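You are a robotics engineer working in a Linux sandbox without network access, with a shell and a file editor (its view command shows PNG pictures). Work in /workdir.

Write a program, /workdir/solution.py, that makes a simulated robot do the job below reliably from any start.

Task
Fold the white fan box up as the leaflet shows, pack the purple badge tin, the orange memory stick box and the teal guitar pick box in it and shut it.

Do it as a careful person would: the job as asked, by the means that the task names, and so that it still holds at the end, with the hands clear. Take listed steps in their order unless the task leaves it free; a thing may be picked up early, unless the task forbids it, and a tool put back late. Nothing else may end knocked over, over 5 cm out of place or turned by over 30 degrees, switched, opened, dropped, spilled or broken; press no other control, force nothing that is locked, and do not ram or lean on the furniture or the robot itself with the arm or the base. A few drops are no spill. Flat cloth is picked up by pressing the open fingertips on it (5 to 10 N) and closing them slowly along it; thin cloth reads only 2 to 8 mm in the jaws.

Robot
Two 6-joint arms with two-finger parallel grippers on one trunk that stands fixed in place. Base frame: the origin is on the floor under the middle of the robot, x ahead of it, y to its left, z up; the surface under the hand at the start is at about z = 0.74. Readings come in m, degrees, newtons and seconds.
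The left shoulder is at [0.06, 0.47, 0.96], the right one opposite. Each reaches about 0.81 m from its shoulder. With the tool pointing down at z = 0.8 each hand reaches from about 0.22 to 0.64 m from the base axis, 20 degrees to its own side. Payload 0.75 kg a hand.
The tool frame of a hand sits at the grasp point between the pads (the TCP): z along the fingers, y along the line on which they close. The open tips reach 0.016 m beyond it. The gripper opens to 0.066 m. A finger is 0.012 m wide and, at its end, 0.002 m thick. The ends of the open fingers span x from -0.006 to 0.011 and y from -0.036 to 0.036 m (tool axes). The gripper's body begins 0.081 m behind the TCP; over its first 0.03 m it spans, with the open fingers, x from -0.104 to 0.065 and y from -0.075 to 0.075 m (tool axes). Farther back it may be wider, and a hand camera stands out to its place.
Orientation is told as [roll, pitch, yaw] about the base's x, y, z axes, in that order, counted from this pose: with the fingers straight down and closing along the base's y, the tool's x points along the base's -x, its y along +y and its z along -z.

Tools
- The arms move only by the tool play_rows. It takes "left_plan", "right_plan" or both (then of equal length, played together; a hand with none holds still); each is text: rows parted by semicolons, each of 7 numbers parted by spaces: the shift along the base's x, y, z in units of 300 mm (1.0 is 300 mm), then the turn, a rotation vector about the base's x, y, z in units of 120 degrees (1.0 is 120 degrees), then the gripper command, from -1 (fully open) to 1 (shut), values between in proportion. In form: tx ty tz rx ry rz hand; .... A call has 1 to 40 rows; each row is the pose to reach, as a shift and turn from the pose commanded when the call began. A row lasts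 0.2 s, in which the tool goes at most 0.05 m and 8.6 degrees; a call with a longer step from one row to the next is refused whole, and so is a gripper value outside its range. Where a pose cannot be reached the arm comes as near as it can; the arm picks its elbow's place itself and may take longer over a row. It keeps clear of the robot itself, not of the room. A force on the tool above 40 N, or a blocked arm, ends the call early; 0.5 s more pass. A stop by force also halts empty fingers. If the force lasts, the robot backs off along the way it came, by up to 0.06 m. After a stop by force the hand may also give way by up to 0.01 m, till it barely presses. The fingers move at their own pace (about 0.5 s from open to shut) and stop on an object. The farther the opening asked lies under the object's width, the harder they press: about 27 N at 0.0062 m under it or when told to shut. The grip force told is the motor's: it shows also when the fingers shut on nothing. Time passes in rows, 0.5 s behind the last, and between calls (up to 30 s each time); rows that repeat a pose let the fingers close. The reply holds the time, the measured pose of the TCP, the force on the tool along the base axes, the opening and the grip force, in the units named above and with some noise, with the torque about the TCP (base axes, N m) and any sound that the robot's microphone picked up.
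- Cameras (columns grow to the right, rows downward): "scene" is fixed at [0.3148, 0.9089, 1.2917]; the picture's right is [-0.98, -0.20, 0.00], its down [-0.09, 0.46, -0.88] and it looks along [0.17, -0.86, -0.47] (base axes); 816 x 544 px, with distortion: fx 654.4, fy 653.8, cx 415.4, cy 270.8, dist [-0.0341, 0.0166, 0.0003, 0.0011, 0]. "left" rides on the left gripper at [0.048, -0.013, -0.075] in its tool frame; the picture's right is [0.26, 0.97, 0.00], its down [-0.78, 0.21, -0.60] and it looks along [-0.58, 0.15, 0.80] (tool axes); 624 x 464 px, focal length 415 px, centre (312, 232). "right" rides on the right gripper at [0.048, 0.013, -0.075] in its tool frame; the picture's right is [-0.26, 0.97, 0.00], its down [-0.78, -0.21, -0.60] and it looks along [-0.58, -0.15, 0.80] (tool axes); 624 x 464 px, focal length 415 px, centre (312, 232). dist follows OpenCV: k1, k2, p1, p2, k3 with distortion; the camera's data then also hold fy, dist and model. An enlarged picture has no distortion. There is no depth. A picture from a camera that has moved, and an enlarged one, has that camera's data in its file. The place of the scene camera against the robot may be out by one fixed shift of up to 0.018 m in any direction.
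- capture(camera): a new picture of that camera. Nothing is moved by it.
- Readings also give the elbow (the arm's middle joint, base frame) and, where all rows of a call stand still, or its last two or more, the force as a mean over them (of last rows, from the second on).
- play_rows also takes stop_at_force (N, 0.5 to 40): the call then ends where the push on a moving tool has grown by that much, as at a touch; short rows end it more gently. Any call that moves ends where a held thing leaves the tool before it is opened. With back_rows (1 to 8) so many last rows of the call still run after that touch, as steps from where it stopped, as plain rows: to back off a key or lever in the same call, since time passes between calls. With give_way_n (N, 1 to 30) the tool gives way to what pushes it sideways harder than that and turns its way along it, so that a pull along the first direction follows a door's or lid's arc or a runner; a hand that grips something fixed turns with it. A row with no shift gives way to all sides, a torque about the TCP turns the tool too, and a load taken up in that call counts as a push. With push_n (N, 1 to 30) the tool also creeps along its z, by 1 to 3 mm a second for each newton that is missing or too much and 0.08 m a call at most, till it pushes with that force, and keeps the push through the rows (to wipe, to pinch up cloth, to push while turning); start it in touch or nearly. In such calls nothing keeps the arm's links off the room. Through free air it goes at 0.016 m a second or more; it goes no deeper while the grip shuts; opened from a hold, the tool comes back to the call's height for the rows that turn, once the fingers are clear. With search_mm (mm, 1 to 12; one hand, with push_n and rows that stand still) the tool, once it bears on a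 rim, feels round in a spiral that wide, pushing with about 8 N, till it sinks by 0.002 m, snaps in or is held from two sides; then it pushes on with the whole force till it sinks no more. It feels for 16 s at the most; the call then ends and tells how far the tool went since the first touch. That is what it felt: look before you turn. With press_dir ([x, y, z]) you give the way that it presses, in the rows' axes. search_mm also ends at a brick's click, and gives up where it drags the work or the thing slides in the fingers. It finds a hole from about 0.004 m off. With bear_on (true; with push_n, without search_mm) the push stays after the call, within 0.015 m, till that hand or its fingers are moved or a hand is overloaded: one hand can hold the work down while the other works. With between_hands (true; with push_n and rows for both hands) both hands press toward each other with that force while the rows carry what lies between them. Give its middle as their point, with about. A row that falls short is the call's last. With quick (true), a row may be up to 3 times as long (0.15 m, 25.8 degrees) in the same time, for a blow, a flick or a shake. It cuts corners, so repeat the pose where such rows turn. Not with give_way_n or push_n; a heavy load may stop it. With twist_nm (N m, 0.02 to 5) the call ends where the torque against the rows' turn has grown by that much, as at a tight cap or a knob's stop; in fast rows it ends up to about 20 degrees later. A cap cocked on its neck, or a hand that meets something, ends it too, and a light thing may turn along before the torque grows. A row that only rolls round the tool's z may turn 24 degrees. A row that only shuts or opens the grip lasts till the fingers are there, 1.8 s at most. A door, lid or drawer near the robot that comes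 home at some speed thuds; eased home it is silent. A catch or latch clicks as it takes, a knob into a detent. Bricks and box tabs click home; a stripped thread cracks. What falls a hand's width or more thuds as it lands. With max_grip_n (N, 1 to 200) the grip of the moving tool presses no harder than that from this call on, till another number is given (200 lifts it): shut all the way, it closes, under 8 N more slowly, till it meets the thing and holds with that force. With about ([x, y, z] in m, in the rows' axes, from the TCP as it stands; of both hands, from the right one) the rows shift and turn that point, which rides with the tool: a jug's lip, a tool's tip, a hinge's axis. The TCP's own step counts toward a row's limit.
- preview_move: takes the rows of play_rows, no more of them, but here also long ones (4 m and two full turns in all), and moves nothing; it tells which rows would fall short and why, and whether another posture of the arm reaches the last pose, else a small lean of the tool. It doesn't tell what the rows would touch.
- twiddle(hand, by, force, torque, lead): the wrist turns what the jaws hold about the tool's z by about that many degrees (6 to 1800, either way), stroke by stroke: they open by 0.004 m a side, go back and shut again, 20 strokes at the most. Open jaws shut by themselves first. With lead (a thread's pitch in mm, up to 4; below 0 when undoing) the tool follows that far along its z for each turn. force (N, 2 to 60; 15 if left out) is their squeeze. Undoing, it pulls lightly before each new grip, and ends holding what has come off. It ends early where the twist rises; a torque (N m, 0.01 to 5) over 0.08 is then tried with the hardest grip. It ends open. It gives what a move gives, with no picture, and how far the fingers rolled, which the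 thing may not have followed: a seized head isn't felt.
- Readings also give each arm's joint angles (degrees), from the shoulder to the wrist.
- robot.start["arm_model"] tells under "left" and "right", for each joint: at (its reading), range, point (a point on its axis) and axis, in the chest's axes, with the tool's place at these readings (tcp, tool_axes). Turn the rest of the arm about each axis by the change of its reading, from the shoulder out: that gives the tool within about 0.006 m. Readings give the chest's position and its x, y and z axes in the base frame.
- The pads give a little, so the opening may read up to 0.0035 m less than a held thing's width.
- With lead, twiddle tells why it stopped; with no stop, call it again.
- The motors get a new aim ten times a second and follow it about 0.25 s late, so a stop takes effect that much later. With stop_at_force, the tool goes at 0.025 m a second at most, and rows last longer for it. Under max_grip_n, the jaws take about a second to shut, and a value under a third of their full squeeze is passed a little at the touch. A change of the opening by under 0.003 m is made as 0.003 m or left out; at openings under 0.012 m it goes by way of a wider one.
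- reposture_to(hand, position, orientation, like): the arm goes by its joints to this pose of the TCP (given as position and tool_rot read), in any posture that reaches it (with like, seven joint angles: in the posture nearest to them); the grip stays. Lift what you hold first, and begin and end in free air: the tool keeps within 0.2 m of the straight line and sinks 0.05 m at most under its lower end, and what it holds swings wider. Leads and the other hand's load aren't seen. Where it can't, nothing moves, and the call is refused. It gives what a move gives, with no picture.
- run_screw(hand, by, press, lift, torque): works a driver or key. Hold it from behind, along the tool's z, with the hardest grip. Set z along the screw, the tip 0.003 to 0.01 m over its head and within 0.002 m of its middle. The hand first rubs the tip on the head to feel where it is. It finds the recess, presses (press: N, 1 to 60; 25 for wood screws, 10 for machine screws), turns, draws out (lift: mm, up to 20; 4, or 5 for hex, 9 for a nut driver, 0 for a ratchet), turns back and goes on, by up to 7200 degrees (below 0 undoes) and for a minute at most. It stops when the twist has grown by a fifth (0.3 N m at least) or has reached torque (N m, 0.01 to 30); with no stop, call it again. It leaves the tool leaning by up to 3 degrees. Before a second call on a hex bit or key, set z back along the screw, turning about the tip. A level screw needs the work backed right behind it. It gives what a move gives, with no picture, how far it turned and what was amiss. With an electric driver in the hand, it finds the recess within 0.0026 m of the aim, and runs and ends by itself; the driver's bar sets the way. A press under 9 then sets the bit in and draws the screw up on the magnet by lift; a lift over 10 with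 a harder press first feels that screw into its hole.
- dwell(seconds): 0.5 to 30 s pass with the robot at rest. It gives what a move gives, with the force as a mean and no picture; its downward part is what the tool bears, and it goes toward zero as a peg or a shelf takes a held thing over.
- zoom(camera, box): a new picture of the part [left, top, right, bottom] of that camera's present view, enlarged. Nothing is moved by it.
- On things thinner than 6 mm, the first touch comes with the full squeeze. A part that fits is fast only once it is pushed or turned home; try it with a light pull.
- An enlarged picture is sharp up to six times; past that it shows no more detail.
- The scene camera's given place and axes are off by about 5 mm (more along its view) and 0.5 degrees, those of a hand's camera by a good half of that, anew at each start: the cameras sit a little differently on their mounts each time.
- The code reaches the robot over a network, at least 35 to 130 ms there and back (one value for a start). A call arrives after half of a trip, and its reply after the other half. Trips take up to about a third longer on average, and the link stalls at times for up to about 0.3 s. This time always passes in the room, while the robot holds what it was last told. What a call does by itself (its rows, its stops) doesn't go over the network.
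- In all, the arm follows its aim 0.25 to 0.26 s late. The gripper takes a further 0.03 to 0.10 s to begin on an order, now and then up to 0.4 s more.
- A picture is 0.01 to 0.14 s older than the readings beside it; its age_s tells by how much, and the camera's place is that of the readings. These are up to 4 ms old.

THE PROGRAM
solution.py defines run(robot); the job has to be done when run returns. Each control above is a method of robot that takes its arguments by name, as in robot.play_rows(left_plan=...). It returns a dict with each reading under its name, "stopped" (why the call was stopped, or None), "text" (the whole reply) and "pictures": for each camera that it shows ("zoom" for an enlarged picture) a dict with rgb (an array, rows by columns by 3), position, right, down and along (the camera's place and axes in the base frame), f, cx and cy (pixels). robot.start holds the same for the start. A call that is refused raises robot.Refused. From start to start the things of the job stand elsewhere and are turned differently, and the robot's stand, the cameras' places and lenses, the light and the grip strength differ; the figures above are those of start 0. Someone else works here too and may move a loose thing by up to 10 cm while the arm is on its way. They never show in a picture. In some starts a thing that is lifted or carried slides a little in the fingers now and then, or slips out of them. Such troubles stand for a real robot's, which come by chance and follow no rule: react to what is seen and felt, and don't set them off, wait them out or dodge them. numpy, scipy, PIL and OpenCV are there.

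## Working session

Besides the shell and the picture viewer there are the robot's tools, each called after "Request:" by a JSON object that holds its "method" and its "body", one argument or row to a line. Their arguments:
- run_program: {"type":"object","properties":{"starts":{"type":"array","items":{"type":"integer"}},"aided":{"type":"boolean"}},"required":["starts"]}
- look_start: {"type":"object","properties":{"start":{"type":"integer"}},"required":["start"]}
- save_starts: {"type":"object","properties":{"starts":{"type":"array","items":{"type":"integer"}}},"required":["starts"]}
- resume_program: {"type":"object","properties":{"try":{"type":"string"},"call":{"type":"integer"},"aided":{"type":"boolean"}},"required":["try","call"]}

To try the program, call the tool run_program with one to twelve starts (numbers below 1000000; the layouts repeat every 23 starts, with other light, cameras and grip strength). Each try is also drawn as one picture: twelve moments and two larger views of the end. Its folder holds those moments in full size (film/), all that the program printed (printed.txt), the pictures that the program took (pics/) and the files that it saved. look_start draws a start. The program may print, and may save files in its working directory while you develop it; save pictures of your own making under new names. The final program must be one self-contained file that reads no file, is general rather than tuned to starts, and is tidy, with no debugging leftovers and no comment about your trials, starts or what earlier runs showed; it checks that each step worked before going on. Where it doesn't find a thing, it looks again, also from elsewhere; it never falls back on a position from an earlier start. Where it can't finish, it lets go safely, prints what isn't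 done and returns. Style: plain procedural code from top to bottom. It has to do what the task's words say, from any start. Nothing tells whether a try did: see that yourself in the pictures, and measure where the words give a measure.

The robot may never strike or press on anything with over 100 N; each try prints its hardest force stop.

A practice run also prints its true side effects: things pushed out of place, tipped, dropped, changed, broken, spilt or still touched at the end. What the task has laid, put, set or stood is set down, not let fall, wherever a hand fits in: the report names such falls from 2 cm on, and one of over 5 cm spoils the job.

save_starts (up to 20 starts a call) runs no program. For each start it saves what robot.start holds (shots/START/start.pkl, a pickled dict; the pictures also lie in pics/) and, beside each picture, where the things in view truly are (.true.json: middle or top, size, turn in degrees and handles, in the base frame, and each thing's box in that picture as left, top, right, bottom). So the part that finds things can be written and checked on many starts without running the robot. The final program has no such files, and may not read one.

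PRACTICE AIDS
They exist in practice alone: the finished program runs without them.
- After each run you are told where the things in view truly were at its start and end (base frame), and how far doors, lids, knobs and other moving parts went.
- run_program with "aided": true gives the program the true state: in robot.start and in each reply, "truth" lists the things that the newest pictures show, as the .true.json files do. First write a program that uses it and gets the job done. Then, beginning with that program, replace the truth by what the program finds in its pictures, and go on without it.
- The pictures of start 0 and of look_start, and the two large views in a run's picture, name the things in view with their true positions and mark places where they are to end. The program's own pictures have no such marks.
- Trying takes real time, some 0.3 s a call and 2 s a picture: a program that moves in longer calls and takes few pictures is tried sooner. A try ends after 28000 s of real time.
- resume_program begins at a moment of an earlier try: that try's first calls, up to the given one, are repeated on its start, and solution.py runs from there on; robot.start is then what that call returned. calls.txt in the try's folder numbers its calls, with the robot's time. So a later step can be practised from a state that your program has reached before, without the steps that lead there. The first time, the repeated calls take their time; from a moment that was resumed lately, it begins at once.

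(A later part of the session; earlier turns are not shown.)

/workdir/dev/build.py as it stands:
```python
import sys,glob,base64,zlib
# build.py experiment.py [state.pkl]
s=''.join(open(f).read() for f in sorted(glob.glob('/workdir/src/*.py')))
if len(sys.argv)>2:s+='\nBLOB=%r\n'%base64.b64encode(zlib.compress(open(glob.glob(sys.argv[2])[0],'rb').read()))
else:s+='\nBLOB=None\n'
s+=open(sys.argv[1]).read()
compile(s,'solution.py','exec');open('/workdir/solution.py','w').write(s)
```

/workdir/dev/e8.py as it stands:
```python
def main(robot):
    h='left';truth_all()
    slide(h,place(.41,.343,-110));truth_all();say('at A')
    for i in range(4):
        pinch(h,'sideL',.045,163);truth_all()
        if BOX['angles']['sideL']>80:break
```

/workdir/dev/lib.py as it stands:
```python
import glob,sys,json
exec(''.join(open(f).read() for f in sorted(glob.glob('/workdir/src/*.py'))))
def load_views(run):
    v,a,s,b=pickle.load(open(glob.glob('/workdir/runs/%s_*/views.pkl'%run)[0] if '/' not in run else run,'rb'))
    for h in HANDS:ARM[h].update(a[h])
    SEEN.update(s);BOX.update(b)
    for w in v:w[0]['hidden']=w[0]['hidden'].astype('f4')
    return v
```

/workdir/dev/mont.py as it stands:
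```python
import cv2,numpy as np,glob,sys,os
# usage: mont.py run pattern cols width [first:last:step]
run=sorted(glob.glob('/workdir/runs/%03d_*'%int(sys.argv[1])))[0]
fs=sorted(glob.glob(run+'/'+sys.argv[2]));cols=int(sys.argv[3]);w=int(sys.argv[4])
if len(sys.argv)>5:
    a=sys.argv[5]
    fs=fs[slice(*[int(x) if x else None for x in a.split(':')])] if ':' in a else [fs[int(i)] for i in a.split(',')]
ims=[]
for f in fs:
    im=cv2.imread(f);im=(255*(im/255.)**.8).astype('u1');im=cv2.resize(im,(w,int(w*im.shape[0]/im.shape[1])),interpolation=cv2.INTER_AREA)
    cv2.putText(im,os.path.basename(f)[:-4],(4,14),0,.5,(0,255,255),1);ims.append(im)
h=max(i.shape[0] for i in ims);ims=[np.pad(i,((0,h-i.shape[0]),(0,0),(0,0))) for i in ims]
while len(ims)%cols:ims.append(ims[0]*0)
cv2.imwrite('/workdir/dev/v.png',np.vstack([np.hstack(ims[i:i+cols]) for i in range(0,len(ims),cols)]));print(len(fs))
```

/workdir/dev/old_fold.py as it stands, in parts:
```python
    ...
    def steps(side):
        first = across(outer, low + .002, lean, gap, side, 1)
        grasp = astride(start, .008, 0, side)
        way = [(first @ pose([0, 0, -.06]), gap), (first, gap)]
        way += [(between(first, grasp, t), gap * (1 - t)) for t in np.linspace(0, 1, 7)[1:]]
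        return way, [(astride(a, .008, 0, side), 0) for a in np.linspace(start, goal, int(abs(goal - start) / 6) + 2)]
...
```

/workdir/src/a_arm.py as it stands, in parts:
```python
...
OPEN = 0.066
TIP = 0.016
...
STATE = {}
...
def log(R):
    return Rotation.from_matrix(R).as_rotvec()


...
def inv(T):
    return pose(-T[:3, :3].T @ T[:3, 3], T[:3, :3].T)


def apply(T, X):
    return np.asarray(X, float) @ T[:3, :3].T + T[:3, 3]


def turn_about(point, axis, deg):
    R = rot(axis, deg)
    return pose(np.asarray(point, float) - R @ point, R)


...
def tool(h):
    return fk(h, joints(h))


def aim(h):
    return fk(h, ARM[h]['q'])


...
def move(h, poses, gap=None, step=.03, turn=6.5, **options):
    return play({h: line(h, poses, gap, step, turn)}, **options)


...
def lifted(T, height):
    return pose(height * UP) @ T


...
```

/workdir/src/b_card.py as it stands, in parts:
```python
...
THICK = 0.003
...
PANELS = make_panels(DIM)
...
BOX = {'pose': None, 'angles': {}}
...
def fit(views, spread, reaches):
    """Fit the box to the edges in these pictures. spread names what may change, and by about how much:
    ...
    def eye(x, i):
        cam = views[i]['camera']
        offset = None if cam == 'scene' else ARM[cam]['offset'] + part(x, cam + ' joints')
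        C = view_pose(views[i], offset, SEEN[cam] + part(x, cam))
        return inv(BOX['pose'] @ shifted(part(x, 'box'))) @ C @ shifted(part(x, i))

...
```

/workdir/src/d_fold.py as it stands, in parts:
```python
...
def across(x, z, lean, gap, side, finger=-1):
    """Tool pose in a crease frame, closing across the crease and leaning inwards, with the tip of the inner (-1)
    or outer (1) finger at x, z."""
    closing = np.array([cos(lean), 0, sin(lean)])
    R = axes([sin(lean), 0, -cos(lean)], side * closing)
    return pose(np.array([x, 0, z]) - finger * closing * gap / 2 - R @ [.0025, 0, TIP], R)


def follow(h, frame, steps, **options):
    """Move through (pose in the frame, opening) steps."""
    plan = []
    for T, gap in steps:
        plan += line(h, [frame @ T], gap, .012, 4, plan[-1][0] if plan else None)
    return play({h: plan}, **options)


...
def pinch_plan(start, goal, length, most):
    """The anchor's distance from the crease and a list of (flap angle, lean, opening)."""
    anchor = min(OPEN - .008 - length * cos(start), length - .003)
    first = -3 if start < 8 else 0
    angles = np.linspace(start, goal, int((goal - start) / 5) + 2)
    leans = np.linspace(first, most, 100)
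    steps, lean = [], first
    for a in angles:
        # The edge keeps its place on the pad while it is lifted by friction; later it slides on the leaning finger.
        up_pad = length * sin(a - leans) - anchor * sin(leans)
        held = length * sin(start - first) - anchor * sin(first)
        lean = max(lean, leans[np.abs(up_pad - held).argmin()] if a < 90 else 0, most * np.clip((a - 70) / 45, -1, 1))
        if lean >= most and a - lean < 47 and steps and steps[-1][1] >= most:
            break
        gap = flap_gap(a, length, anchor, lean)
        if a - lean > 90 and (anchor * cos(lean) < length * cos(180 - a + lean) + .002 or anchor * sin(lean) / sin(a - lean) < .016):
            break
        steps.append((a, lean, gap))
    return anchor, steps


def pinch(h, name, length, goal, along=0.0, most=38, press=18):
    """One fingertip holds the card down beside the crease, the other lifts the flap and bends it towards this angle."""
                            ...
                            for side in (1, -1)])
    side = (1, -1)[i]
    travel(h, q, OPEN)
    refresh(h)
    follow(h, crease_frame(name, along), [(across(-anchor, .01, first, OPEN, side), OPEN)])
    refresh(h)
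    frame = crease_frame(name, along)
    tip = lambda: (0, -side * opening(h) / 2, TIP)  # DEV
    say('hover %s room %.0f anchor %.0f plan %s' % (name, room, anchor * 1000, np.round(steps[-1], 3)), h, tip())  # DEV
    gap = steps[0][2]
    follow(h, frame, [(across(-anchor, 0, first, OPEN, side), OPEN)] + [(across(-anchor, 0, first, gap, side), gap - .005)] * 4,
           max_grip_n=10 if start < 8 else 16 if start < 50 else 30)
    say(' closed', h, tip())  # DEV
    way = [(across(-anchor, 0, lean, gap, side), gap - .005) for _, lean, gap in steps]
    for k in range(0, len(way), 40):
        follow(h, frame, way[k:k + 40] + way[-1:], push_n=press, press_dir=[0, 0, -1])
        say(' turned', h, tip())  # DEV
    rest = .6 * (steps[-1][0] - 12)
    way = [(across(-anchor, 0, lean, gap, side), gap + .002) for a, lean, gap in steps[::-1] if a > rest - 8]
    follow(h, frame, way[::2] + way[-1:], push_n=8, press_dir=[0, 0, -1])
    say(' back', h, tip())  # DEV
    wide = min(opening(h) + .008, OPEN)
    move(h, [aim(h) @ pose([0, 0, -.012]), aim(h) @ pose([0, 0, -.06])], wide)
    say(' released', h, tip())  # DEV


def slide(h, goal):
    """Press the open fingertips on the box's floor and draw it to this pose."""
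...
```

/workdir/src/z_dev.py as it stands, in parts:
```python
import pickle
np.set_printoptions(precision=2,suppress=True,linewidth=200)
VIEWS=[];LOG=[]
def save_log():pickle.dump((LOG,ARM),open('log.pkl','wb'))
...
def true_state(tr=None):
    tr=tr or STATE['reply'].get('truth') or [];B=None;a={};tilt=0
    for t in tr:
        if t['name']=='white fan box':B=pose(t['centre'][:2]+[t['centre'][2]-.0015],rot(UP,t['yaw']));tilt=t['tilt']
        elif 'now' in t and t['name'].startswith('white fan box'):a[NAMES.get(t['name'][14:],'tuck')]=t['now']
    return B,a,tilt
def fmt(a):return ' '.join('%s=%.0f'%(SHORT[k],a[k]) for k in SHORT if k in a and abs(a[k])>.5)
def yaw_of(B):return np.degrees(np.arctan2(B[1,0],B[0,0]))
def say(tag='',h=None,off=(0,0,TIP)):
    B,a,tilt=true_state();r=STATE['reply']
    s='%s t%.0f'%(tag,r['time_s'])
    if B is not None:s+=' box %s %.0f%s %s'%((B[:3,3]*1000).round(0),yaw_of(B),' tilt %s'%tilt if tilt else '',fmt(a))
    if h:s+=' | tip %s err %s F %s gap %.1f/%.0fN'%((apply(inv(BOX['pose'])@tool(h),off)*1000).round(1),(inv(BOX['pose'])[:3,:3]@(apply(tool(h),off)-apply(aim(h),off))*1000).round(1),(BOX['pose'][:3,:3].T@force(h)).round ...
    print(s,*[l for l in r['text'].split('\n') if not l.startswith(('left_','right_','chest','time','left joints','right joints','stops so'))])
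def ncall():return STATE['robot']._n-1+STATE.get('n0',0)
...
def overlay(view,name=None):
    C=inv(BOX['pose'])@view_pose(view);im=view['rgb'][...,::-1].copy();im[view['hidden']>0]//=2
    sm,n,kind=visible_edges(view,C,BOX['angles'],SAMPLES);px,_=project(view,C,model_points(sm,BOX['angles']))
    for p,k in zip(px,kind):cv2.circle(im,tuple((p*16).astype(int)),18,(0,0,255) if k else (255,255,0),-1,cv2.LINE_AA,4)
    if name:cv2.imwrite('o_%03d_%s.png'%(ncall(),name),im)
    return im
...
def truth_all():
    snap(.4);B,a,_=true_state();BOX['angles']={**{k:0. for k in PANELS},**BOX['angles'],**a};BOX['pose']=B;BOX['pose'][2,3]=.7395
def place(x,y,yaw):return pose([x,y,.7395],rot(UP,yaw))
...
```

Request:
{"method": "resume_program", "body": {
  "try": "runs/009_start19",
  "call": 38,
  "aided": true
}}

```text
start 19: the program ran to its end; ended at 147 s after 49 calls; force stops 0; side effects: none; picture: runs/017_start19/film.png
truly, at the start (base frame, m): white fan box middle [0.355, 0.093, 0.741], turned -80.0 degrees; purple badge tin middle [0.318, -0.175, 0.758], turned -101.0 degrees; white fan box inside top [0.357, 0.094, 0.743], turned -80.0 degrees; orange memory stick box middle [0.382, -0.223, 0.757], turned -120.0 degrees; teal guitar pick box middle [0.46, -0.239, 0.757], turned -104.0 degrees; white fan box front wall middle [0.265, 0.078, 0.741], turned to -0.0 degrees (shut 90.0, open 0.0); white fan box left side middle [0.337, 0.201, 0.741], turned to 0.0 degrees (shut 90.0, open 0.0); white fan box back wall middle [0.446, 0.109, 0.741], turned to -0.0 degrees (shut 90.0, open 0.0); white fan box wall top middle [0.239, 0.074, 0.741], turned to -0.0 degrees (shut 90.0, open 0.0); white fan box left front ear middle [0.244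, 0.185, 0.741], turned to -0.0 degrees (shut 90.0, open 0.0); white fan box right side middle [0.373, -0.014, 0.741], turned to 0.0 degrees (shut 90.0, open 0.0); white fan box inner wall middle [0.214, 0.069, 0.741], turned to -0.0 degrees (shut 90.0, open 0.0); white fan box left back ear middle [0.427, 0.216, 0.741], turned to 0.0 degrees (shut 90.0, open 0.0); brown goods board middle [0.386, -0.214, 0.744], turned -113.0 degrees; white fan box right front ear middle [0.28, -0.03, 0.741], turned to -0.0 degrees (shut 90.0, open 0.0); white fan box right back ear middle [0.463, 0.001, 0.741], turned to 0.0 degrees (shut 90.0, open 0.0)
truly, at the end (base frame, m): white fan box middle [0.419, 0.267, 0.742], turned -102.0 degrees; purple badge tin middle [0.318, -0.175, 0.758], turned -101.0 degrees; white fan box inside top [0.421, 0.266, 0.743], turned -102.0 degrees; orange memory stick box middle [0.382, -0.223, 0.757], turned -120.0 degrees; teal guitar pick box middle [0.46, -0.239, 0.757], turned -104.0 degrees; white fan box left side middle [0.442, 0.373, 0.742], turned to 1.0 degrees (shut 90.0, open 0.0); white fan box left front ear middle [0.35, 0.392, 0.742], turned to 0.0 degrees (shut 90.0, open 0.0); white fan box left back ear middle [0.531, 0.354, 0.742], turned to 0.0 degrees (shut 90.0, open 0.0); white fan box front wall middle [0.33, 0.285, 0.742], turned to 0.0 degrees (shut 90.0, open 0.0); white fan box back wall middle [0.509, 0.248, 0.742], turned to 0.0 degrees (shut 90.0, open 0.0); white fan box wall top middle [0.304, 0.291, 0.742], turned to -0.0 degrees (shut 90.0, open 0.0); white fan box inner wall middle [0.279, 0.296, 0.742], turned to -0.0 degrees (shut 90.0, open 0.0); white fan box left lid wing middle [0.617, 0.326, 0.742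], turned to 0.0 degrees (shut 90.0, open 0.0); white fan box right side middle [0.397, 0.16, 0.742], turned to 0.0 degrees (shut 90.0, open 0.0); white fan box lid middle [0.594, 0.23, 0.742], turned to -0.0 degrees (shut 90.0, open 0.0); white fan box right front ear middle [0.305, 0.179, 0.742], turned to 0.0 degrees (shut 90.0, open 0.0)
truly, parts that move: white fan box front wall turns from 90 (shut) to 0 (open) degrees: -0 at the start, -0 to 0.1 on the way, 0 at the end; white fan box left side turns from 90 (shut) to 0 (open) degrees: 0 at the start, 0 to 1.4 on the way, 1 at the end; white fan box back wall turns from 90 (shut) to 0 (open) degrees: -0 at the start, -0 to -0 on the way, 0 at the end; white fan box wall top turns from 90 (shut) to 0 (open) degrees: -0 at the start, -0 to -0 on the way, -0 at the end; white fan box left front ear turns from 90 (shut) to 0 (open) degrees: -0 at the start, -0 to -0 on the way, 0 at the end; white fan box right side turns from 90 (shut) to 0 (open) degrees: 0 at the start, 0 to 0 on the way, 0 at the end; white fan box inner wall turns from 90 (shut) to 0 (open) degrees: -0 at the start, -0 to -0 on the way, -0 at the end; white fan box left back ear turns from 90 (shut) to 0 (open) degrees: 0 at the start, 0 to 0 on the way, 0 at the end
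290. 740.] -101  | tip [-72.7   0.2   7.8] err [ 0.6 -2.6 -2.2] F [-1.  2.  3.] gap 66.0/0N
 closed t96 box [412. 289. 740.] -102  | tip [-77.    2.7   3. ] err [-1.7  0.2  3.1] F [-2. -2.  6.] gap 54.5/1N
 turned t100 box [413. 288. 740.] -102 sL=1 | tip [-76.7   5.8   3.5] err [-1.6  3.3  2.2] F [-2. -6. 20.] gap 48.5/0N
 back t102 box [413. 288. 740.] -102 sL=1 | tip [-76.    5.4   3.3] err [-3.5  2.9  3.5] F [-2.  0. 13.] gap 59.1/0N
 released t104 box [413. 285. 740.] -102 sL=1 | tip [-55.1   2.5  51.3] err [ 1.3  0.  -6.4] F [-0. -0. -5.] gap 66.0/0N
hover sideL room 25 anchor 13 plan [55.   38.    0.05] t108 box [413. 285. 740.] -102 sL=1 | tip [-72.6   1.9   9.2] err [ 1.  -0.9 -0.8] F [-0.  2.  3.] gap 66.0/0N
 closed t110 box [414. 283. 740.] -102 sL=1 | tip [-76.7   3.6   3.1] err [-1.3  1.1  3.2] F [-1.  3.  3.] gap 54.3/1N
 turned t114 box [416. 282. 740.] -102 sL=1 | tip [-76.5   6.5   3.7] err [-1.4  4.   2.5] F [-2. -5. 20.] gap 48.5/0N
 back t116 box [415. 282. 740.] -102 sL=1 | tip [-75.6   5.7   3.2] err [-3.1  3.2  3.4] F [-1.  2. 12.] gap 59.1/0N
 released t118 box [415. 280. 740.] -102 sL=1 | tip [-56.4   1.1  51.3] err [-0.  -1.4 -6.3] F [ 0. -1. -5.] gap 66.0/0N
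hover sideL room 25 anchor 13 plan [55.27 38.    0.05] t123 box [415. 280. 740.] -102 sL=1 | tip [-73.7   0.7   8.7] err [-0.2 -1.6 -1.3] F [0. 2. 2.] gap 66.0/0N
 closed t125 box [415. 276. 740.] -102 sL=1 | tip [-74.6   3.9   3.3] err [0.6 1.4 3.4] F [-0. -4.  2.] gap 54.5/0N
 turned t128 box [418. 276. 740.] -102 sL=1 | tip [-75.7   7.9   3.9] err [0.6 5.4 1.7] F [-2. -5. 18.] gap 45.3/0N
 back t131 box [418. 276. 740.] -102 sL=1 | tip [-75.6   7.6   3.6] err [-2.3  5.1  3.6] F [-1.  1. 12.] gap 57.5/0N
 released t132 box [417. 273. 740.] -102 sL=1 | tip [-54.3   4.9  51.1] err [ 2.2  2.4 -6.6] F [-0. -1. -5.] gap 65.5/0N
hover sideL room 25 anchor 13 plan [55.   38.    0.05] t137 box [417. 273. 740.] -102 sL=1 | tip [-73.1   2.   10.7] err [ 0.6 -0.6  0.7] F [-1.  2.  2.] gap 65.5/0N
 closed t139 box [418. 272. 740.] -102 sL=1 | tip [-78.    3.5   3.1] err [-2.   1.   3.2] F [-1. -1.  4.] gap 52.9/1N
 turned t143 box [420. 270. 740.] -102 sL=1 | tip [-77.1   7.8   3.6] err [-1.1  5.3  1.6] F [-3. -6. 21.] gap 46.2/0N
 back t145 box [420. 270. 740.] -102 sL=1 | tip [-76.7   7.6   3.5] err [-3.6  5.1  3.6] F [-1.  3. 11.] gap 57.7/0N
 released t146 box [419. 267. 740.] -102 sL=1 | tip [-58.4   2.   50.5] err [-2.  -0.5 -7.2] F [ 0. -0. -4.] gap 65.8/0N
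SAVED state call 87
```

```bash
cd /workdir && head -5 runs/017_start19/printed.txt; cat > dev/t7.py <<'E'
exec(open('/workdir/dev/lib.py').read())
V=load_views(sys.argv[1]);ims=[]
for v,a,B,tr in V:
    if v['camera']=='scene':continue
    T,ang,_=true_state(tr);BOX['angles']={**{k:0. for k in PANELS},**ang};BOX['pose']=T.copy();BOX['pose'][2,3]=.7395
    r=fit([v],{'box':[.004]*3+[.04]*3},(8,5,3,2,1,1));D=inv(T)@BOX['pose']
    print(v['q'].round(),'share %.2f'%r['share'],D[:3,3]*1000,np.degrees(log(D[:3,:3])),'doubt',r['doubt']['box'][:3]*1000,np.degrees(r['doubt']['box'][3:]))
    ims.append(overlay(v))
cv2.imwrite('/workdir/dev/v.png',np.hstack(ims[:2]))
E
python3 dev/t7.py 017
```

```text
pressed t85 box [357.  91. 740.] -80  | tip [-1.4 -0.7  3.1] err [-1.4 -0.7  5.1] F [-10.  -5.  16.] gap 66.0/0N
slid t89 box [409. 289. 740.] -101  | tip [-229.5   99.5    3.3] err [7.1 1.9 5.3] F [3. 2. 2.] gap 65.8/0N
at A t90 box [409. 290. 740.] -101 
hover sideL room 25 anchor 13 plan [54.33 38.    0.05] t94 box [409. 290. 740.] -101  | tip [-72.7   0.2   7.8] err [ 0.6 -2.6 -2.2] F [-1.  2.  3.] gap 66.0/0N
 closed t96 box [412. 289. 740.] -102  | tip [-77.    2.7   3. ] err [-1.7  0.2  3.1] F [-2. -2.  6.] gap 54.5/1N
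[  9.  27. 113.   8.  39.  -3.] share 0.99 [-4.26 -3.02 -1.62] [-0.92  0.01  0.16] doubt [0.79 1.31 1.66] [0.5  0.71 0.21]
[  9.  27. 115.   9.  37.  -4.] share 0.99 [-4.36 -3.1  -1.19] [-0.75  0.    0.11] doubt [0.78 1.36 1.62] [0.47 0.7  0.21]
[ 10.  27. 111.   9.  41.  -4.] share 0.99 [-3.66 -3.3  -1.32] [-0.72 -0.04  0.73] doubt [0.79 1.29 1.68] [0.51 0.73 0.21]
[  9.  28. 113.   8.  38.  -4.] share 0.99 [-3.61 -3.32 -1.29] [-0.63 -0.12  0.71] doubt [0.78 1.32 1.59] [0.46 0.7  0.21]
[ 10.  28. 111.   8.  41.  -3.] share 0.99 [-3.46 -3.57 -1.33] [-0.84 -0.1   0.62] doubt [0.79 1.27 1.66] [0.51 0.72 0.21]
[ 10.  28. 113.   9.  38.  -4.] share 0.99 [-3.47 -3.36 -1.09] [-0.69 -0.09  0.61] doubt [0.78 1.31 1.56] [0.47 0.69 0.21]
[ 12.  27. 110.   9.  42.  -2.] share 0.99 [-4.04 -3.72 -1.25] [-0.71 -0.16  0.83] doubt [0.79 1.27 1.68] [0.5  0.74 0.2 ]
[ 11.  28. 112.   8.  39.  -2.] share 0.99 [-4.08 -3.56 -1.22] [-0.69 -0.11  0.83] doubt [0.78 1.31 1.59] [0.47 0.7  0.21]
```

View /workdir/dev/v.png

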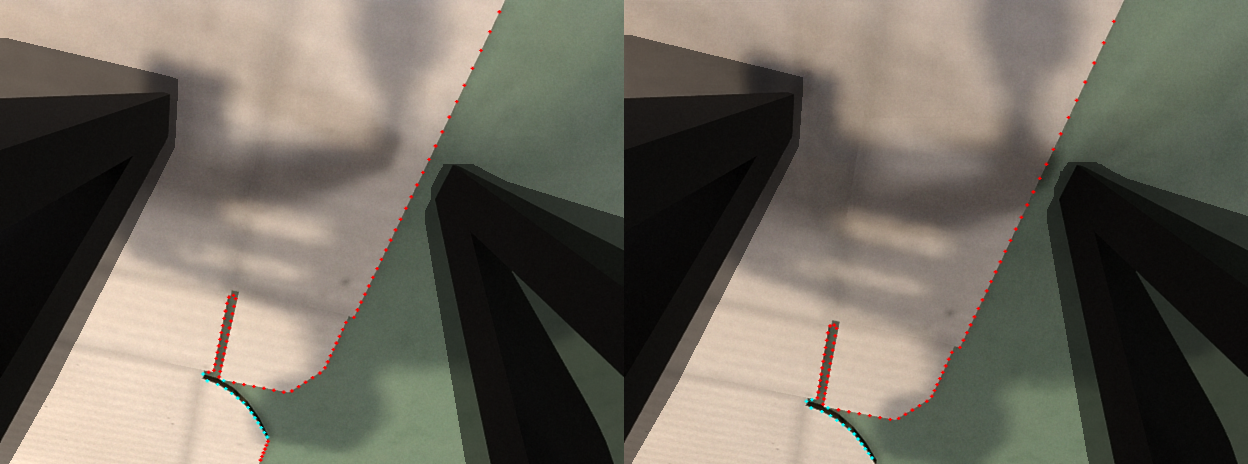

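```bash
cd /workdir && python3 - <<'E'
s=open('src/d_fold.py').read()
a=s.index("    gap = steps[0][2]\n");b=s.index("    for k in range(0, len(way), 40):")
s=s[:a]+'''    if start < 5:
        misses = []
        for lean, finger, level in ((-7, 1, 0), (2, -1, THICK)):
            follow(h, frame, [(across(-anchor + (finger > 0) * OPEN, level + z, lean, OPEN, side, finger), OPEN) for z in (.005, 0, -.004)])
            misses.append(apply(inv(frame) @ tool(h), [.0025, finger * side * OPEN / 2, TIP])[2] - level)
            move(h, [lifted(aim(h), .009)])
        print('misses', np.array(misses) * 1000)  # DEV
        frame = frame @ turn_about([-anchor, 0, 0], [0, -1, 0], np.degrees((misses[0] - misses[1]) / OPEN))
    gap = steps[0][2]
    follow(h, frame, [(across(-anchor, z, first, OPEN, side), OPEN) for z in (.008, .003, -.002)]
           + [(across(-anchor, -.002, first, gap, side), gap - .008)] * 5, max_grip_n=10 if start < 8 else 16 if start < 50 else 30)
    say(' closed', h, tip())  # DEV
    way = [(across(-anchor, -.002, lean, gap, side), gap - (.008 if a < 100 else .004)) for a, lean, gap in steps]
'''+s[b:]
s=s.replace("first = -3 if start < 8 else 0","first = -2 if start < 8 else 0").replace("way = [(across(-anchor, 0, lean, gap, side), gap + .002)","way = [(across(-anchor, -.002, lean, gap, side), gap + .002)")
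s=s.replace("np.round(steps[-1], 3))","np.round(steps[-1][0]))")
open('src/d_fold.py','w').write(s)
E
sed -i 's/^    slide.*//' dev/e8.py; python3 dev/build.py dev/e8.py 'runs/017_*/state.pkl'
```

```text
(no output)
```

Request:
{"method": "resume_program", "body": {
  "try": "runs/017_start19",
  "call": 87,
  "aided": true
}}

```text
start 19: the program ran to its end; ended at 220 s after 53 calls; force stops 0; side effects: none; picture: runs/018_start19/film.png
truly, at the start (base frame, m): white fan box middle [0.355, 0.093, 0.741], turned -80.0 degrees; purple badge tin middle [0.318, -0.175, 0.758], turned -101.0 degrees; white fan box inside top [0.357, 0.094, 0.743], turned -80.0 degrees; orange memory stick box middle [0.382, -0.223, 0.757], turned -120.0 degrees; teal guitar pick box middle [0.46, -0.239, 0.757], turned -104.0 degrees; white fan box front wall middle [0.265, 0.078, 0.741], turned to -0.0 degrees (shut 90.0, open 0.0); white fan box left side middle [0.337, 0.201, 0.741], turned to 0.0 degrees (shut 90.0, open 0.0); white fan box back wall middle [0.446, 0.109, 0.741], turned to -0.0 degrees (shut 90.0, open 0.0); white fan box wall top middle [0.239, 0.074, 0.741], turned to -0.0 degrees (shut 90.0, open 0.0); white fan box left front ear middle [0.244, 0.185, 0.741], turned to -0.0 degrees (shut 90.0, open 0.0); white fan box right side middle [0.373, -0.014, 0.741], turned to 0.0 degrees (shut 90.0, open 0.0); white fan box inner wall middle [0.214, 0.069, 0.741], turned to -0.0 degrees (shut 90.0, open 0.0); white fan box left back ear middle [0.427, 0.216, 0.741], turned to 0.0 degrees (shut 90.0, open 0.0); brown goods board middle [0.386, -0.214, 0.744], turned -113.0 degrees; white fan box right front ear middle [0.28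, -0.03, 0.741], turned to -0.0 degrees (shut 90.0, open 0.0); white fan box right back ear middle [0.463, 0.001, 0.741], turned to 0.0 degrees (shut 90.0, open 0.0)
truly, at the end (base frame, m): white fan box middle [0.426, 0.223, 0.742], turned -100.0 degrees; purple badge tin middle [0.318, -0.175, 0.758], turned -101.0 degrees; white fan box inside top [0.427, 0.222, 0.743], turned -100.0 degrees; orange memory stick box middle [0.382, -0.223, 0.757], turned -120.0 degrees; teal guitar pick box middle [0.46, -0.239, 0.757], turned -104.0 degrees; white fan box left side middle [0.443, 0.319, 0.761], turned to 59.0 degrees (shut 90.0, open 0.0); white fan box left front ear middle [0.351, 0.336, 0.761], turned to 0.0 degrees (shut 90.0, open 0.0); white fan box left back ear middle [0.533, 0.303, 0.761], turned to 0.0 degrees (shut 90.0, open 0.0); white fan box front wall middle [0.335, 0.239, 0.742], turned to 0.1 degrees (shut 90.0, open 0.0); white fan box back wall middle [0.516, 0.206, 0.742], turned to 0.0 degrees (shut 90.0, open 0.0); white fan box wall top middle [0.31, 0.243, 0.742], turned to -0.0 degrees (shut 90.0, open 0.0); white fan box inner wall middle [0.285, 0.248, 0.742], turned to -0.0 degrees (shut 90.0, open 0.0); white fan box left lid wing middle [0.622, 0.288, 0.742], turned to 0.0 degrees (shut 90.0, open 0.0); white fan box right side middle [0.406, 0.115, 0.742], turned to 0.0 degrees (shut 90.0, open 0.0); white fan box lid middle [0.601, 0.191, 0.742], turned to -0.0 degrees (shut 90.0, open 0.0); white fan box right front ear middle [0.314, 0.132, 0.742], turned to 0.0 degrees (shut 90.0, open 0.0)
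truly, parts that move: white fan box front wall turns from 90 (shut) to 0 (open) degrees: -0 at the start, -0 to 0.1 on the way, 0.1 at the end; white fan box left side turns from 90 (shut) to 0 (open) degrees: 0 at the start, 0 to 111.9 on the way, 59 at the end; white fan box back wall turns from 90 (shut) to 0 (open) degrees: -0 at the start, -0 to -0 on the way, 0 at the end; white fan box wall top turns from 90 (shut) to 0 (open) degrees: -0 at the start, -0 to -0 on the way, -0 at the end; white fan box left front ear turns from 90 (shut) to 0 (open) degrees: -0 at the start, -0 to -0 on the way, 0 at the end; white fan box right side turns from 90 (shut) to 0 (open) degrees: 0 at the start, 0 to 0 on the way, 0 at the end; white fan box inner wall turns from 90 (shut) to 0 (open) degrees: -0 at the start, -0 to -0 on the way, -0 at the end; white fan box left back ear turns from 90 (shut) to 0 (open) degrees: 0 at the start, 0 to 0 on the way, 0 at the end
  2.    8. ] err [-0.9 -0.6 -1.9] F [-0.  2.  3.] gap 65.8/0N
misses [-0.25 -0.06]
 closed t159 box [421. 266. 740.] -102 sL=1 | tip [-77.5   4.7   2.9] err [-1.8  2.2  5. ] F [-2. -6.  8.] gap 53.6/4N
 turned t164 box [422. 265. 740.] -103 sL=3 | tip [-79.    7.7   3.6] err [-1.8  5.2  2.7] F [-2. -4. 20.] gap 43.0/0N
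 back t166 box [422. 265. 740.] -103 sL=3 | tip [-78.8   7.8   3.2] err [-5.8  5.3  5.4] F [-2.  2. 11.] gap 58.2/0N
 released t168 box [422. 261. 740.] -102 sL=3 | tip [-52.9   2.1  51.3] err [ 2.6 -0.4 -4.1] F [-1. -0. -5.] gap 66.0/0N
hover sideL room 24 anchor 13 plan 56.0 t173 box [422. 261. 740.] -102 sL=3 | tip [-73.9   1.1   8.5] err [-0.5 -1.1 -1.5] F [1. 1. 3.] gap 66.0/0N
misses [-0.3   0.03]
 closed t180 box [423. 261. 740.] -102 sL=3 | tip [-74.4   4.    2.9] err [-0.8  1.5  4.9] F [-1. -4.  9.] gap 57.5/8N
 turned t184 box [424. 260. 740.] -103 sL=48 | tip [-83.7   6.8   4. ] err [-7.5  4.3  3.8] F [-5. -7. 20.] gap 45.3/5N
 back t187 box [423. 257. 740.] -102 sL=20 | tip [-80.4   6.1   3.2] err [-7.   3.6  5.3] F [-2.  2. 10.] gap 57.0/0N
 released t188 box [423. 252. 740.] -102 sL=20 | tip [-55.4   0.4  51.4] err [ 0.9 -2.1 -4.3] F [-1.  0. -5.] gap 65.1/0N
hover sideL room 23 anchor 16 plan 74.0 t193 box [423. 252. 740.] -102 sL=20 | tip [-69.7   0.1   7.6] err [ 1.4 -2.3 -2.4] F [-1.  2.  3.] gap 65.1/0N
 closed t196 box [426. 250. 740.] -102 sL=22 | tip [-74.1   3.9   2.9] err [-1.   1.4  4.9] F [ -2. -11.  17.] gap 52.7/8N
 turned t199 box [426. 245. 740.] -102 sL=61 | tip [-81.   6.   4.] err [-7.   3.5  3.5] F [ -5. -10.  19.] gap 39.1/5N
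 back t202 box [426. 241. 740.] -102 sL=30 | tip [-76.9   6.7   3.3] err [-6.5  4.2  5.4] F [-2.  2. 10.] gap 57.3/0N
 released t203 box [426. 237. 740.] -101 sL=30 | tip [-58.6   0.5  53.2] err [ 0.2 -2.  -3.7] F [-0. -1. -5.] gap 65.1/0N
hover sideL room 19 anchor 19 plan 124.0 t208 box [426. 237. 740.] -101 sL=30 | tip [-69.8   2.6   7.4] err [-1.9 -0.3 -2.6] F [-1.  1.  3.] gap 65.1/0N
 closed t210 box [426. 238. 740.] -101 sL=31 | tip [-73.4   4.9   3. ] err [-3.2  2.4  5. ] F [-2. -8. 15.] gap 51.7/8N
 turned t216 box [426. 234. 740.] -101 sL=112 | tip [-82.1   6.6   3.9] err [-12.5   4.1   4.3] F [-7. -7. 22.] gap 10.8/0N
 back t219 box [427. 226. 740.] -101 sL=59 | tip [-74.1   8.3   3.7] err [-7.   5.8  5.8] F [-1.  4. 10.] gap 52.0/0N
 released t220 box [426. 223. 740.] -100 sL=59 | tip [-44.5   0.   45.5] err [-1.2 -2.5 -7.5] F [-1. -1. -6.] gap 60.0/0N
SAVED state call 140
```

```bash
cd /workdir && head -c 1300 $(ls -d runs/* | tail -1)/printed.txt
```

```text
hover sideL room 25 anchor 13 plan 55.0 t152 box [419. 267. 740.] -102 sL=1 | tip [-74.3   2.    8. ] err [-0.9 -0.6 -1.9] F [-0.  2.  3.] gap 65.8/0N
misses [-0.25 -0.06]
 closed t159 box [421. 266. 740.] -102 sL=1 | tip [-77.5   4.7   2.9] err [-1.8  2.2  5. ] F [-2. -6.  8.] gap 53.6/4N
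 turned t164 box [422. 265. 740.] -103 sL=3 | tip [-79.    7.7   3.6] err [-1.8  5.2  2.7] F [-2. -4. 20.] gap 43.0/0N
 back t166 box [422. 265. 740.] -103 sL=3 | tip [-78.8   7.8   3.2] err [-5.8  5.3  5.4] F [-2.  2. 11.] gap 58.2/0N
 released t168 box [422. 261. 740.] -102 sL=3 | tip [-52.9   2.1  51.3] err [ 2.6 -0.4 -4.1] F [-1. -0. -5.] gap 66.0/0N
hover sideL room 24 anchor 13 plan 56.0 t173 box [422. 261. 740.] -102 sL=3 | tip [-73.9   1.1   8.5] err [-0.5 -1.1 -1.5] F [1. 1. 3.] gap 66.0/0N
misses [-0.3   0.03]
 closed t180 box [423. 261. 740.] -102 sL=3 | tip [-74.4   4.    2.9] err [-0.8  1.5  4.9] F [-1. -4.  9.] gap 57.5/8N
 turned t184 box [424. 260. 740.] -103 sL=48 | tip [-83.7   6.8   4. ] err [-7.5  4.3  3.8] F [-5. -7. 20.] gap 45.3/5N
 back t187 box [423. 257. 740.] -102 sL=20 | tip [-80.4   6.1   3.2] err [-7.   3.6  5.3] F [-2.  2. 10.] gap 57.0/0N
 released t188 box [423. 252. 740.] -102 sL=20 | tip [-55.4   0.4  51.4] err [ 0.9 -2.1 -4.3] F [-1.  0. -5.] gap 65.1/0N
hove
```

```bash
cd /workdir && python3 - <<'E'
s=open('src/d_fold.py').read()
a=s.index("    gap = steps[0][2]\n");b=s.index("    wide = min(")
s=s[:a]+'''    def stand(angle, lean, gap):
        # The hand draws inwards all the while, so that the table's friction helps the inner tip to hold.
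        return across(-anchor - .003 - .0003 * (lean - first) - .00008 * (angle - start), -.002, lean, gap, side)
    follow(h, frame, [(across(-anchor, z, first, OPEN, side), OPEN) for z in (.008, .003, -.002)]
           + [(stand(*steps[0]), steps[0][2] - .008)] * 5, max_grip_n=10 if start < 8 else 16 if start < 50 else 30)
    say(' closed', h, tip())  # DEV
    way = [(stand(a, lean, gap), gap - (.008 if a < 100 else .004)) for a, lean, gap in steps]
    follow(h, frame, way + way[-1:], push_n=press, press_dir=[0, 0, -1])
    say(' turned', h, tip())  # DEV
    rest = .6 * (steps[-1][0] - 12)
    way = [(stand(a, lean, gap), gap + .002) for a, lean, gap in steps[::-1] if a > rest - 8]
    follow(h, frame, way[::2] + way[-1:], push_n=8, press_dir=[0, 0, -1])
    say(' back', h, tip())  # DEV
'''+s[b:]
s=s.replace("        print('misses', np.array(misses) * 1000)  # DEV\n","").replace("    say(' released', h, tip())  # DEV\n","")
open('src/d_fold.py','w').write(s)
s=open('src/z_dev.py').read()
s=s.replace("""    if h:s+=' | tip %s err %s F %s gap %.1f/%.0fN'%((apply(inv(BOX['pose'])@tool(h),off)*1000).round(1),(inv(BOX['pose'])[:3,:3]@(apply(tool(h),off)-apply(aim(h),off))*1000).round(1),""","""    if h:s+=' | tip %s err %s F %s gap %.0f/%.0fN'%((apply(inv(STATE.get('bias',np.eye(4))@B if B is not None else BOX['pose'])@tool(h),off)*1000).round(),(inv(BOX['pose'])[:3,:3]@(apply(tool(h),off)-apply(aim(h),off))*1000).round(),""")
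s=s.replace("""s+=' box %s %.0f%s %s'%((B[:3,3]*1000).round(0),yaw_of(B),' tilt %s'%tilt if tilt else '',fmt(a))""","""s+=' box %.0f %.0f %.0f%s %s'%(B[0,3]*1000,B[1,3]*1000,yaw_of(B),' tilt %s'%tilt if tilt else '',fmt({k:x for k,x in a.items() if abs(x-LAST.get(k,0))>1.1}));LAST.update({k:x for k,x in a.items() if abs(x-LAST.get(k,0))>1.1})""")
s=s.replace("VIEWS=[];LOG=[]","VIEWS=[];LOG=[];LAST={}").replace("if k in a and abs(a[k])>.5)","if k in a)")
s=s.replace("    print(s,*[l","    s=re.sub(r'\\[ +','[',re.sub(r'\\. *','  ',s) if 0 else re.sub(r' +',' ',re.sub(r'\\.(?!\\d)','',s)))\n    print(s,*[l").replace("import pickle","import pickle,re")
open('src/z_dev.py','w').write(s)
E
cat > dev/e8.py <<'E'
def main(robot):
    h='left';truth_all()
    for n in ('sideL','sideR'):
      for i in range(5):
        if BOX['angles'][n]>80:break
        pinch(h,n,.045,163);truth_all();say('now')
      if n=='sideL':slide(h,place(.41,.343,-110));truth_all()
E
python3 dev/build.py dev/e8.py 'runs/018_*/state.pkl'
```

```text
(no output)
```

Request:
{"method": "resume_program", "body": {
  "try": "runs/018_start19",
  "call": 140,
  "aided": true
}}

```text
start 19: the program ran to its end; ended at 385 s after 111 calls; force stops 0; side effects: none; picture: runs/019_start19/film.png
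truly, at the start (base frame, m): white fan box middle [0.355, 0.093, 0.741], turned -80.0 degrees; purple badge tin middle [0.318, -0.175, 0.758], turned -101.0 degrees; white fan box inside top [0.357, 0.094, 0.743], turned -80.0 degrees; orange memory stick box middle [0.382, -0.223, 0.757], turned -120.0 degrees; teal guitar pick box middle [0.46, -0.239, 0.757], turned -104.0 degrees; white fan box front wall middle [0.265, 0.078, 0.741], turned to -0.0 degrees (shut 90.0, open 0.0); white fan box left side middle [0.337, 0.201, 0.741], turned to 0.0 degrees (shut 90.0, open 0.0); white fan box back wall middle [0.446, 0.109, 0.741], turned to -0.0 degrees (shut 90.0, open 0.0); white fan box wall top middle [0.239, 0.074, 0.741], turned to -0.0 degrees (shut 90.0, open 0.0); white fan box left front ear middle [0.244, 0.185, 0.741], turned to -0.0 degrees (shut 90.0, open 0.0); white fan box right side middle [0.373, -0.014, 0.741], turned to 0.0 degrees (shut 90.0, open 0.0); white fan box inner wall middle [0.214, 0.069, 0.741], turned to -0.0 degrees (shut 90.0, open 0.0); white fan box left back ear middle [0.427, 0.216, 0.741], turned to 0.0 degrees (shut 90.0, open 0.0); brown goods board middle [0.386, -0.214, 0.744], turned -113.0 degrees; white fan box right front ear middle [0.28, -0.03, 0.741], turned to -0.0 degrees (shut 90.0, open 0.0); white fan box right back ear middle [0.463, 0.001, 0.741], turned to 0.0 degrees (shut 90.0, open 0.0)
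truly, at the end (base frame, m): white fan box middle [0.479, 0.357, 0.742], turned -109.0 degrees; purple badge tin middle [0.318, -0.175, 0.758], turned -101.0 degrees; white fan box inside top [0.481, 0.356, 0.743], turned -109.0 degrees; orange memory stick box middle [0.382, -0.223, 0.757], turned -120.0 degrees; teal guitar pick box middle [0.46, -0.239, 0.757], turned -104.0 degrees; white fan box right side middle [0.445, 0.256, 0.753], turned to 30.8 degrees (shut 90.0, open 0.0); white fan box right front ear middle [0.356, 0.287, 0.753], turned to 0.0 degrees (shut 90.0, open 0.0); white fan box right back ear middle [0.531, 0.227, 0.753], turned to 0.1 degrees (shut 90.0, open 0.0); white fan box front wall middle [0.392, 0.386, 0.742], turned to 0.1 degrees (shut 90.0, open 0.0); white fan box back wall middle [0.566, 0.327, 0.741], turned to -0.0 degrees (shut 90.0, open 0.0); white fan box wall top middle [0.368, 0.395, 0.742], turned to -0.0 degrees (shut 90.0, open 0.0); white fan box inner wall middle [0.343, 0.403, 0.742], turned to -0.0 degrees (shut 90.0, open 0.0); white fan box right lid wing middle [0.618, 0.205, 0.742], turned to 0.0 degrees (shut 90.0, open 0.0); white fan box left side middle [0.508, 0.443, 0.764], turned to 78.2 degrees (shut 90.0, open 0.0); white fan box lid middle [0.648, 0.299, 0.742], turned to 0.0 degrees (shut 90.0, open 0.0); white fan box left front ear middle [0.42, 0.476, 0.763], turned to -5.1 degrees (shut 90.0, open 0.0)
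truly, parts that move: white fan box front wall turns from 90 (shut) to 0 (open) degrees: -0 at the start, -0 to 0.1 on the way, 0.1 at the end; white fan box left side turns from 90 (shut) to 0 (open) degrees: 0 at the start, 0 to 146 on the way, 78.2 at the end; white fan box back wall turns from 90 (shut) to 0 (open) degrees: -0 at the start, -0 to 0.1 on the way, -0 at the end; white fan box wall top turns from 90 (shut) to 0 (open) degrees: -0 at the start, -0 to -0 on the way, -0 at the end; white fan box left front ear turns from 90 (shut) to 0 (open) degrees: -0 at the start, -20.6 to -0 on the way, -5.1 at the end; white fan box right side turns from 90 (shut) to 0 (open) degrees: 0 at the start, 0 to 63 on the way, 30.8 at the end; white fan box inner wall turns from 90 (shut) to 0 (open) degrees: -0 at the start, -0 to -0 on the way, -0 at the end; white fan box left back ear turns from 90 (shut) to 0 (open) degrees: 0 at the start, -20.9 to 0 on the way, -5.3 at the end
 | tip [-55 1 10] err [-15 9 10] F [-9 -5 18] gap 14/8N
 back t276 box 445 154 -94 sL=83 feL=-5 beL=-5 | tip [-50 0 5] err [7 8 6] F [4 7 10] gap 55/0N
now t277 box 442 155 -94 
pressed t283 box 444 153 -94 | tip [5 2 4] err [1 0 5] F [-4 -6 16] gap 66/0N
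slid t286 box 423 287 -107 sL=80 | tip [-39 -16 4] err [8 4 5] F [5 6 4] gap 66/0N
hover sideR room 25 anchor 13 plan 54.0 t292 box 423 289 -107 sL=78 | tip [74 1 9] err [0 -1 -1] F [-1 -2 2] gap 66/0N
 closed t299 box 427 291 -107 | tip [82 2 4] err [4 2 6] F [2 2 3] gap 50/1N
 turned t303 box 430 290 -107 | tip [81 1 5] err [20 5 3] F [6 -4 20] gap 44/0N
 back t306 box 433 299 -107 | tip [81 2 4] err [4 6 6] F [-2 -10 19] gap 58/0N
now t307 box 433 302 -108 
hover sideR room 25 anchor 13 plan 54.0 t312 box 433 302 -108 | tip [72 3 8] err [-1 -0 -2] F [0 2 3] gap 66/0N
 closed t319 box 438 302 -107 | tip [79 -2 4] err [4 2 6] F [3 2 5] gap 51/2N
 turned t324 box 439 302 -107 sR=1 | tip [80 -1 4] err [20 3 3] F [7 -5 20] gap 43/0N
 back t327 box 444 311 -107 | tip [79 -2 4] err [4 5 6] F [-2 -11 20] gap 60/0N
now t328 box 444 313 -108 
hover sideR room 25 anchor 13 plan 55.0 t333 box 444 313 -108 | tip [73 2 10] err [-1 -1 -0] F [1 1 2] gap 66/0N
 closed t340 box 447 314 -108 | tip [80 0 5] err [4 0 6] F [3 3 5] gap 52/3N
 turned t345 box 448 313 -107 sR=5 | tip [79 -0 5] err [21 3 4] F [7 -6 20] gap 46/0N
 back t347 box 453 323 -108 | tip [79 1 5] err [3 4 6] F [-1 -6 16] gap 59/0N
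now t348 box 454 326 -108 
hover sideR room 25 anchor 13 plan 59.0 t353 box 454 326 -108 | tip [72 1 7] err [-2 -2 -3] F [0 1 3] gap 66/0N
 closed t361 box 456 326 -108 | tip [78 1 4] err [4 0 6] F [3 3 6] gap 51/2N
 turned t365 box 459 328 -108 sR=49 | tip [83 1 5] err [23 3 4] F [9 -5 19] gap 45/7N
 back t368 box 464 337 -108 sR=21 | tip [82 0 5] err [5 4 6] F [-0 -9 15] gap 58/0N
now t369 box 465 339 -109 
hover sideR room 24 anchor 16 plan 75.0 t374 box 465 339 -109 | tip [71 2 7] err [0 -1 -3] F [0 3 2] gap 66/0N
 closed t377 box 466 340 -109 sR=23 | tip [78 3 4] err [5 2 5] F [2 2 5] gap 49/3N
ENDED ['stopped in row 13 (left hand): the held thing left the tool; the commanded pose is now the measured one']
 turned t381 box 471 344 -109 sR=63 | tip [87 2 6] err [0 0 0] F [-1 1 1] gap 38/2N stopped in row 13 (left hand): the held thing left the tool; the commanded pose is now the measured one
 back t384 box 478 355 -109 sR=31 | tip [86 5 4] err [3 10 5] F [-1 -8 18] gap 58/0N
now t385 box 479 357 -109 
SAVED state call 251
```

```bash
cd /workdir && head -19 $(ls -d runs/* | tail -1)/printed.txt; python3 dev/mont.py 19 'film/*' 3 540 0:6
```

```text
hover sideL room 17 anchor 35 plan 158.0 t226 box 426 223 -100 sL=59 | tip [-52 2 9] err [1 -2 -1] F [1 2 3] gap 66/0N
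 closed t228 box 427 225 -100 sL=68 | tip [-54 2 4] err [-4 -0 5] F [-4 -9 17] gap 48/0N
 turned t235 box 431 209 -99 sL=143 feL=-13 beL=-13 | tip [-63 3 7] err [-20 7 7] F [-9 -6 21] gap 13/9N
 back t238 box 430 199 -99 sL=76 feL=0 beL=-0 | tip [-61 2 5] err [5 7 6] F [2 6 10] gap 47/0N
now t240 box 428 199 -99 
hover sideL room 13 anchor 42 plan 163.0 t245 box 428 199 -99 | tip [-45 2 8] err [-0 -1 -2] F [1 1 2] gap 66/0N
 closed t248 box 429 201 -99 sL=85 | tip [-47 4 4] err [-4 2 5] F [-6 -10 16] gap 45/0N
ENDED ['stopped in row 24 (left hand): the held thing left the tool; the commanded pose is now the measured one']
 turned t253 box 436 189 -96 sL=142 feL=-12 beL=-12 | tip [-54 4 9] err [0 0 0] F [-0 -1 5] gap 18/3N stopped in row 24 (left hand): the held thing left the tool; the commanded pose is now the measured one
 back t257 box 437 173 -97 sL=79 feL=-0 beL=-0 | tip [-50 4 5] err [12 12 6] F [4 6 12] gap 54/0N
now t259 box 434 174 -97 
hover sideL room 9 anchor 42 plan 163.0 t264 box 434 174 -97 | tip [-45 2 9] err [-0 -1 -1] F [1 2 4] gap 66/0N
 closed t266 box 437 176 -97 sL=88 | tip [-47 1 5] err [-3 1 5] F [-7 -10 17] gap 45/0N
 turned t272 box 446 159 -94 sL=146 feL=-21 beL=-21 | tip [-55 1 10] err [-15 9 10] F [-9 -5 18] gap 14/8N
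 back t276 box 445 154 -94 sL=83 feL=-5 beL=-5 | tip [-50 0 5] err [7 8 6] F [4 7 10] gap 55/0N
now t277 box 442 155 -94 
pressed t283 box 444 153 -94 | tip [5 2 4] err [1 0 5] F [-4 -6 16] gap 66/0N
slid t286 box 423 287 -107 sL=80 | tip [-39 -16 4] err [8 4 5] F [5 6 4] gap 66/0N
hover sideR room 25 anchor 13 plan 54.0 t292 box 423 289 -107 sL=78 | tip [74 1 9] err [0 -1 -1] F [-1 -2 2] gap 66/0N
6
```

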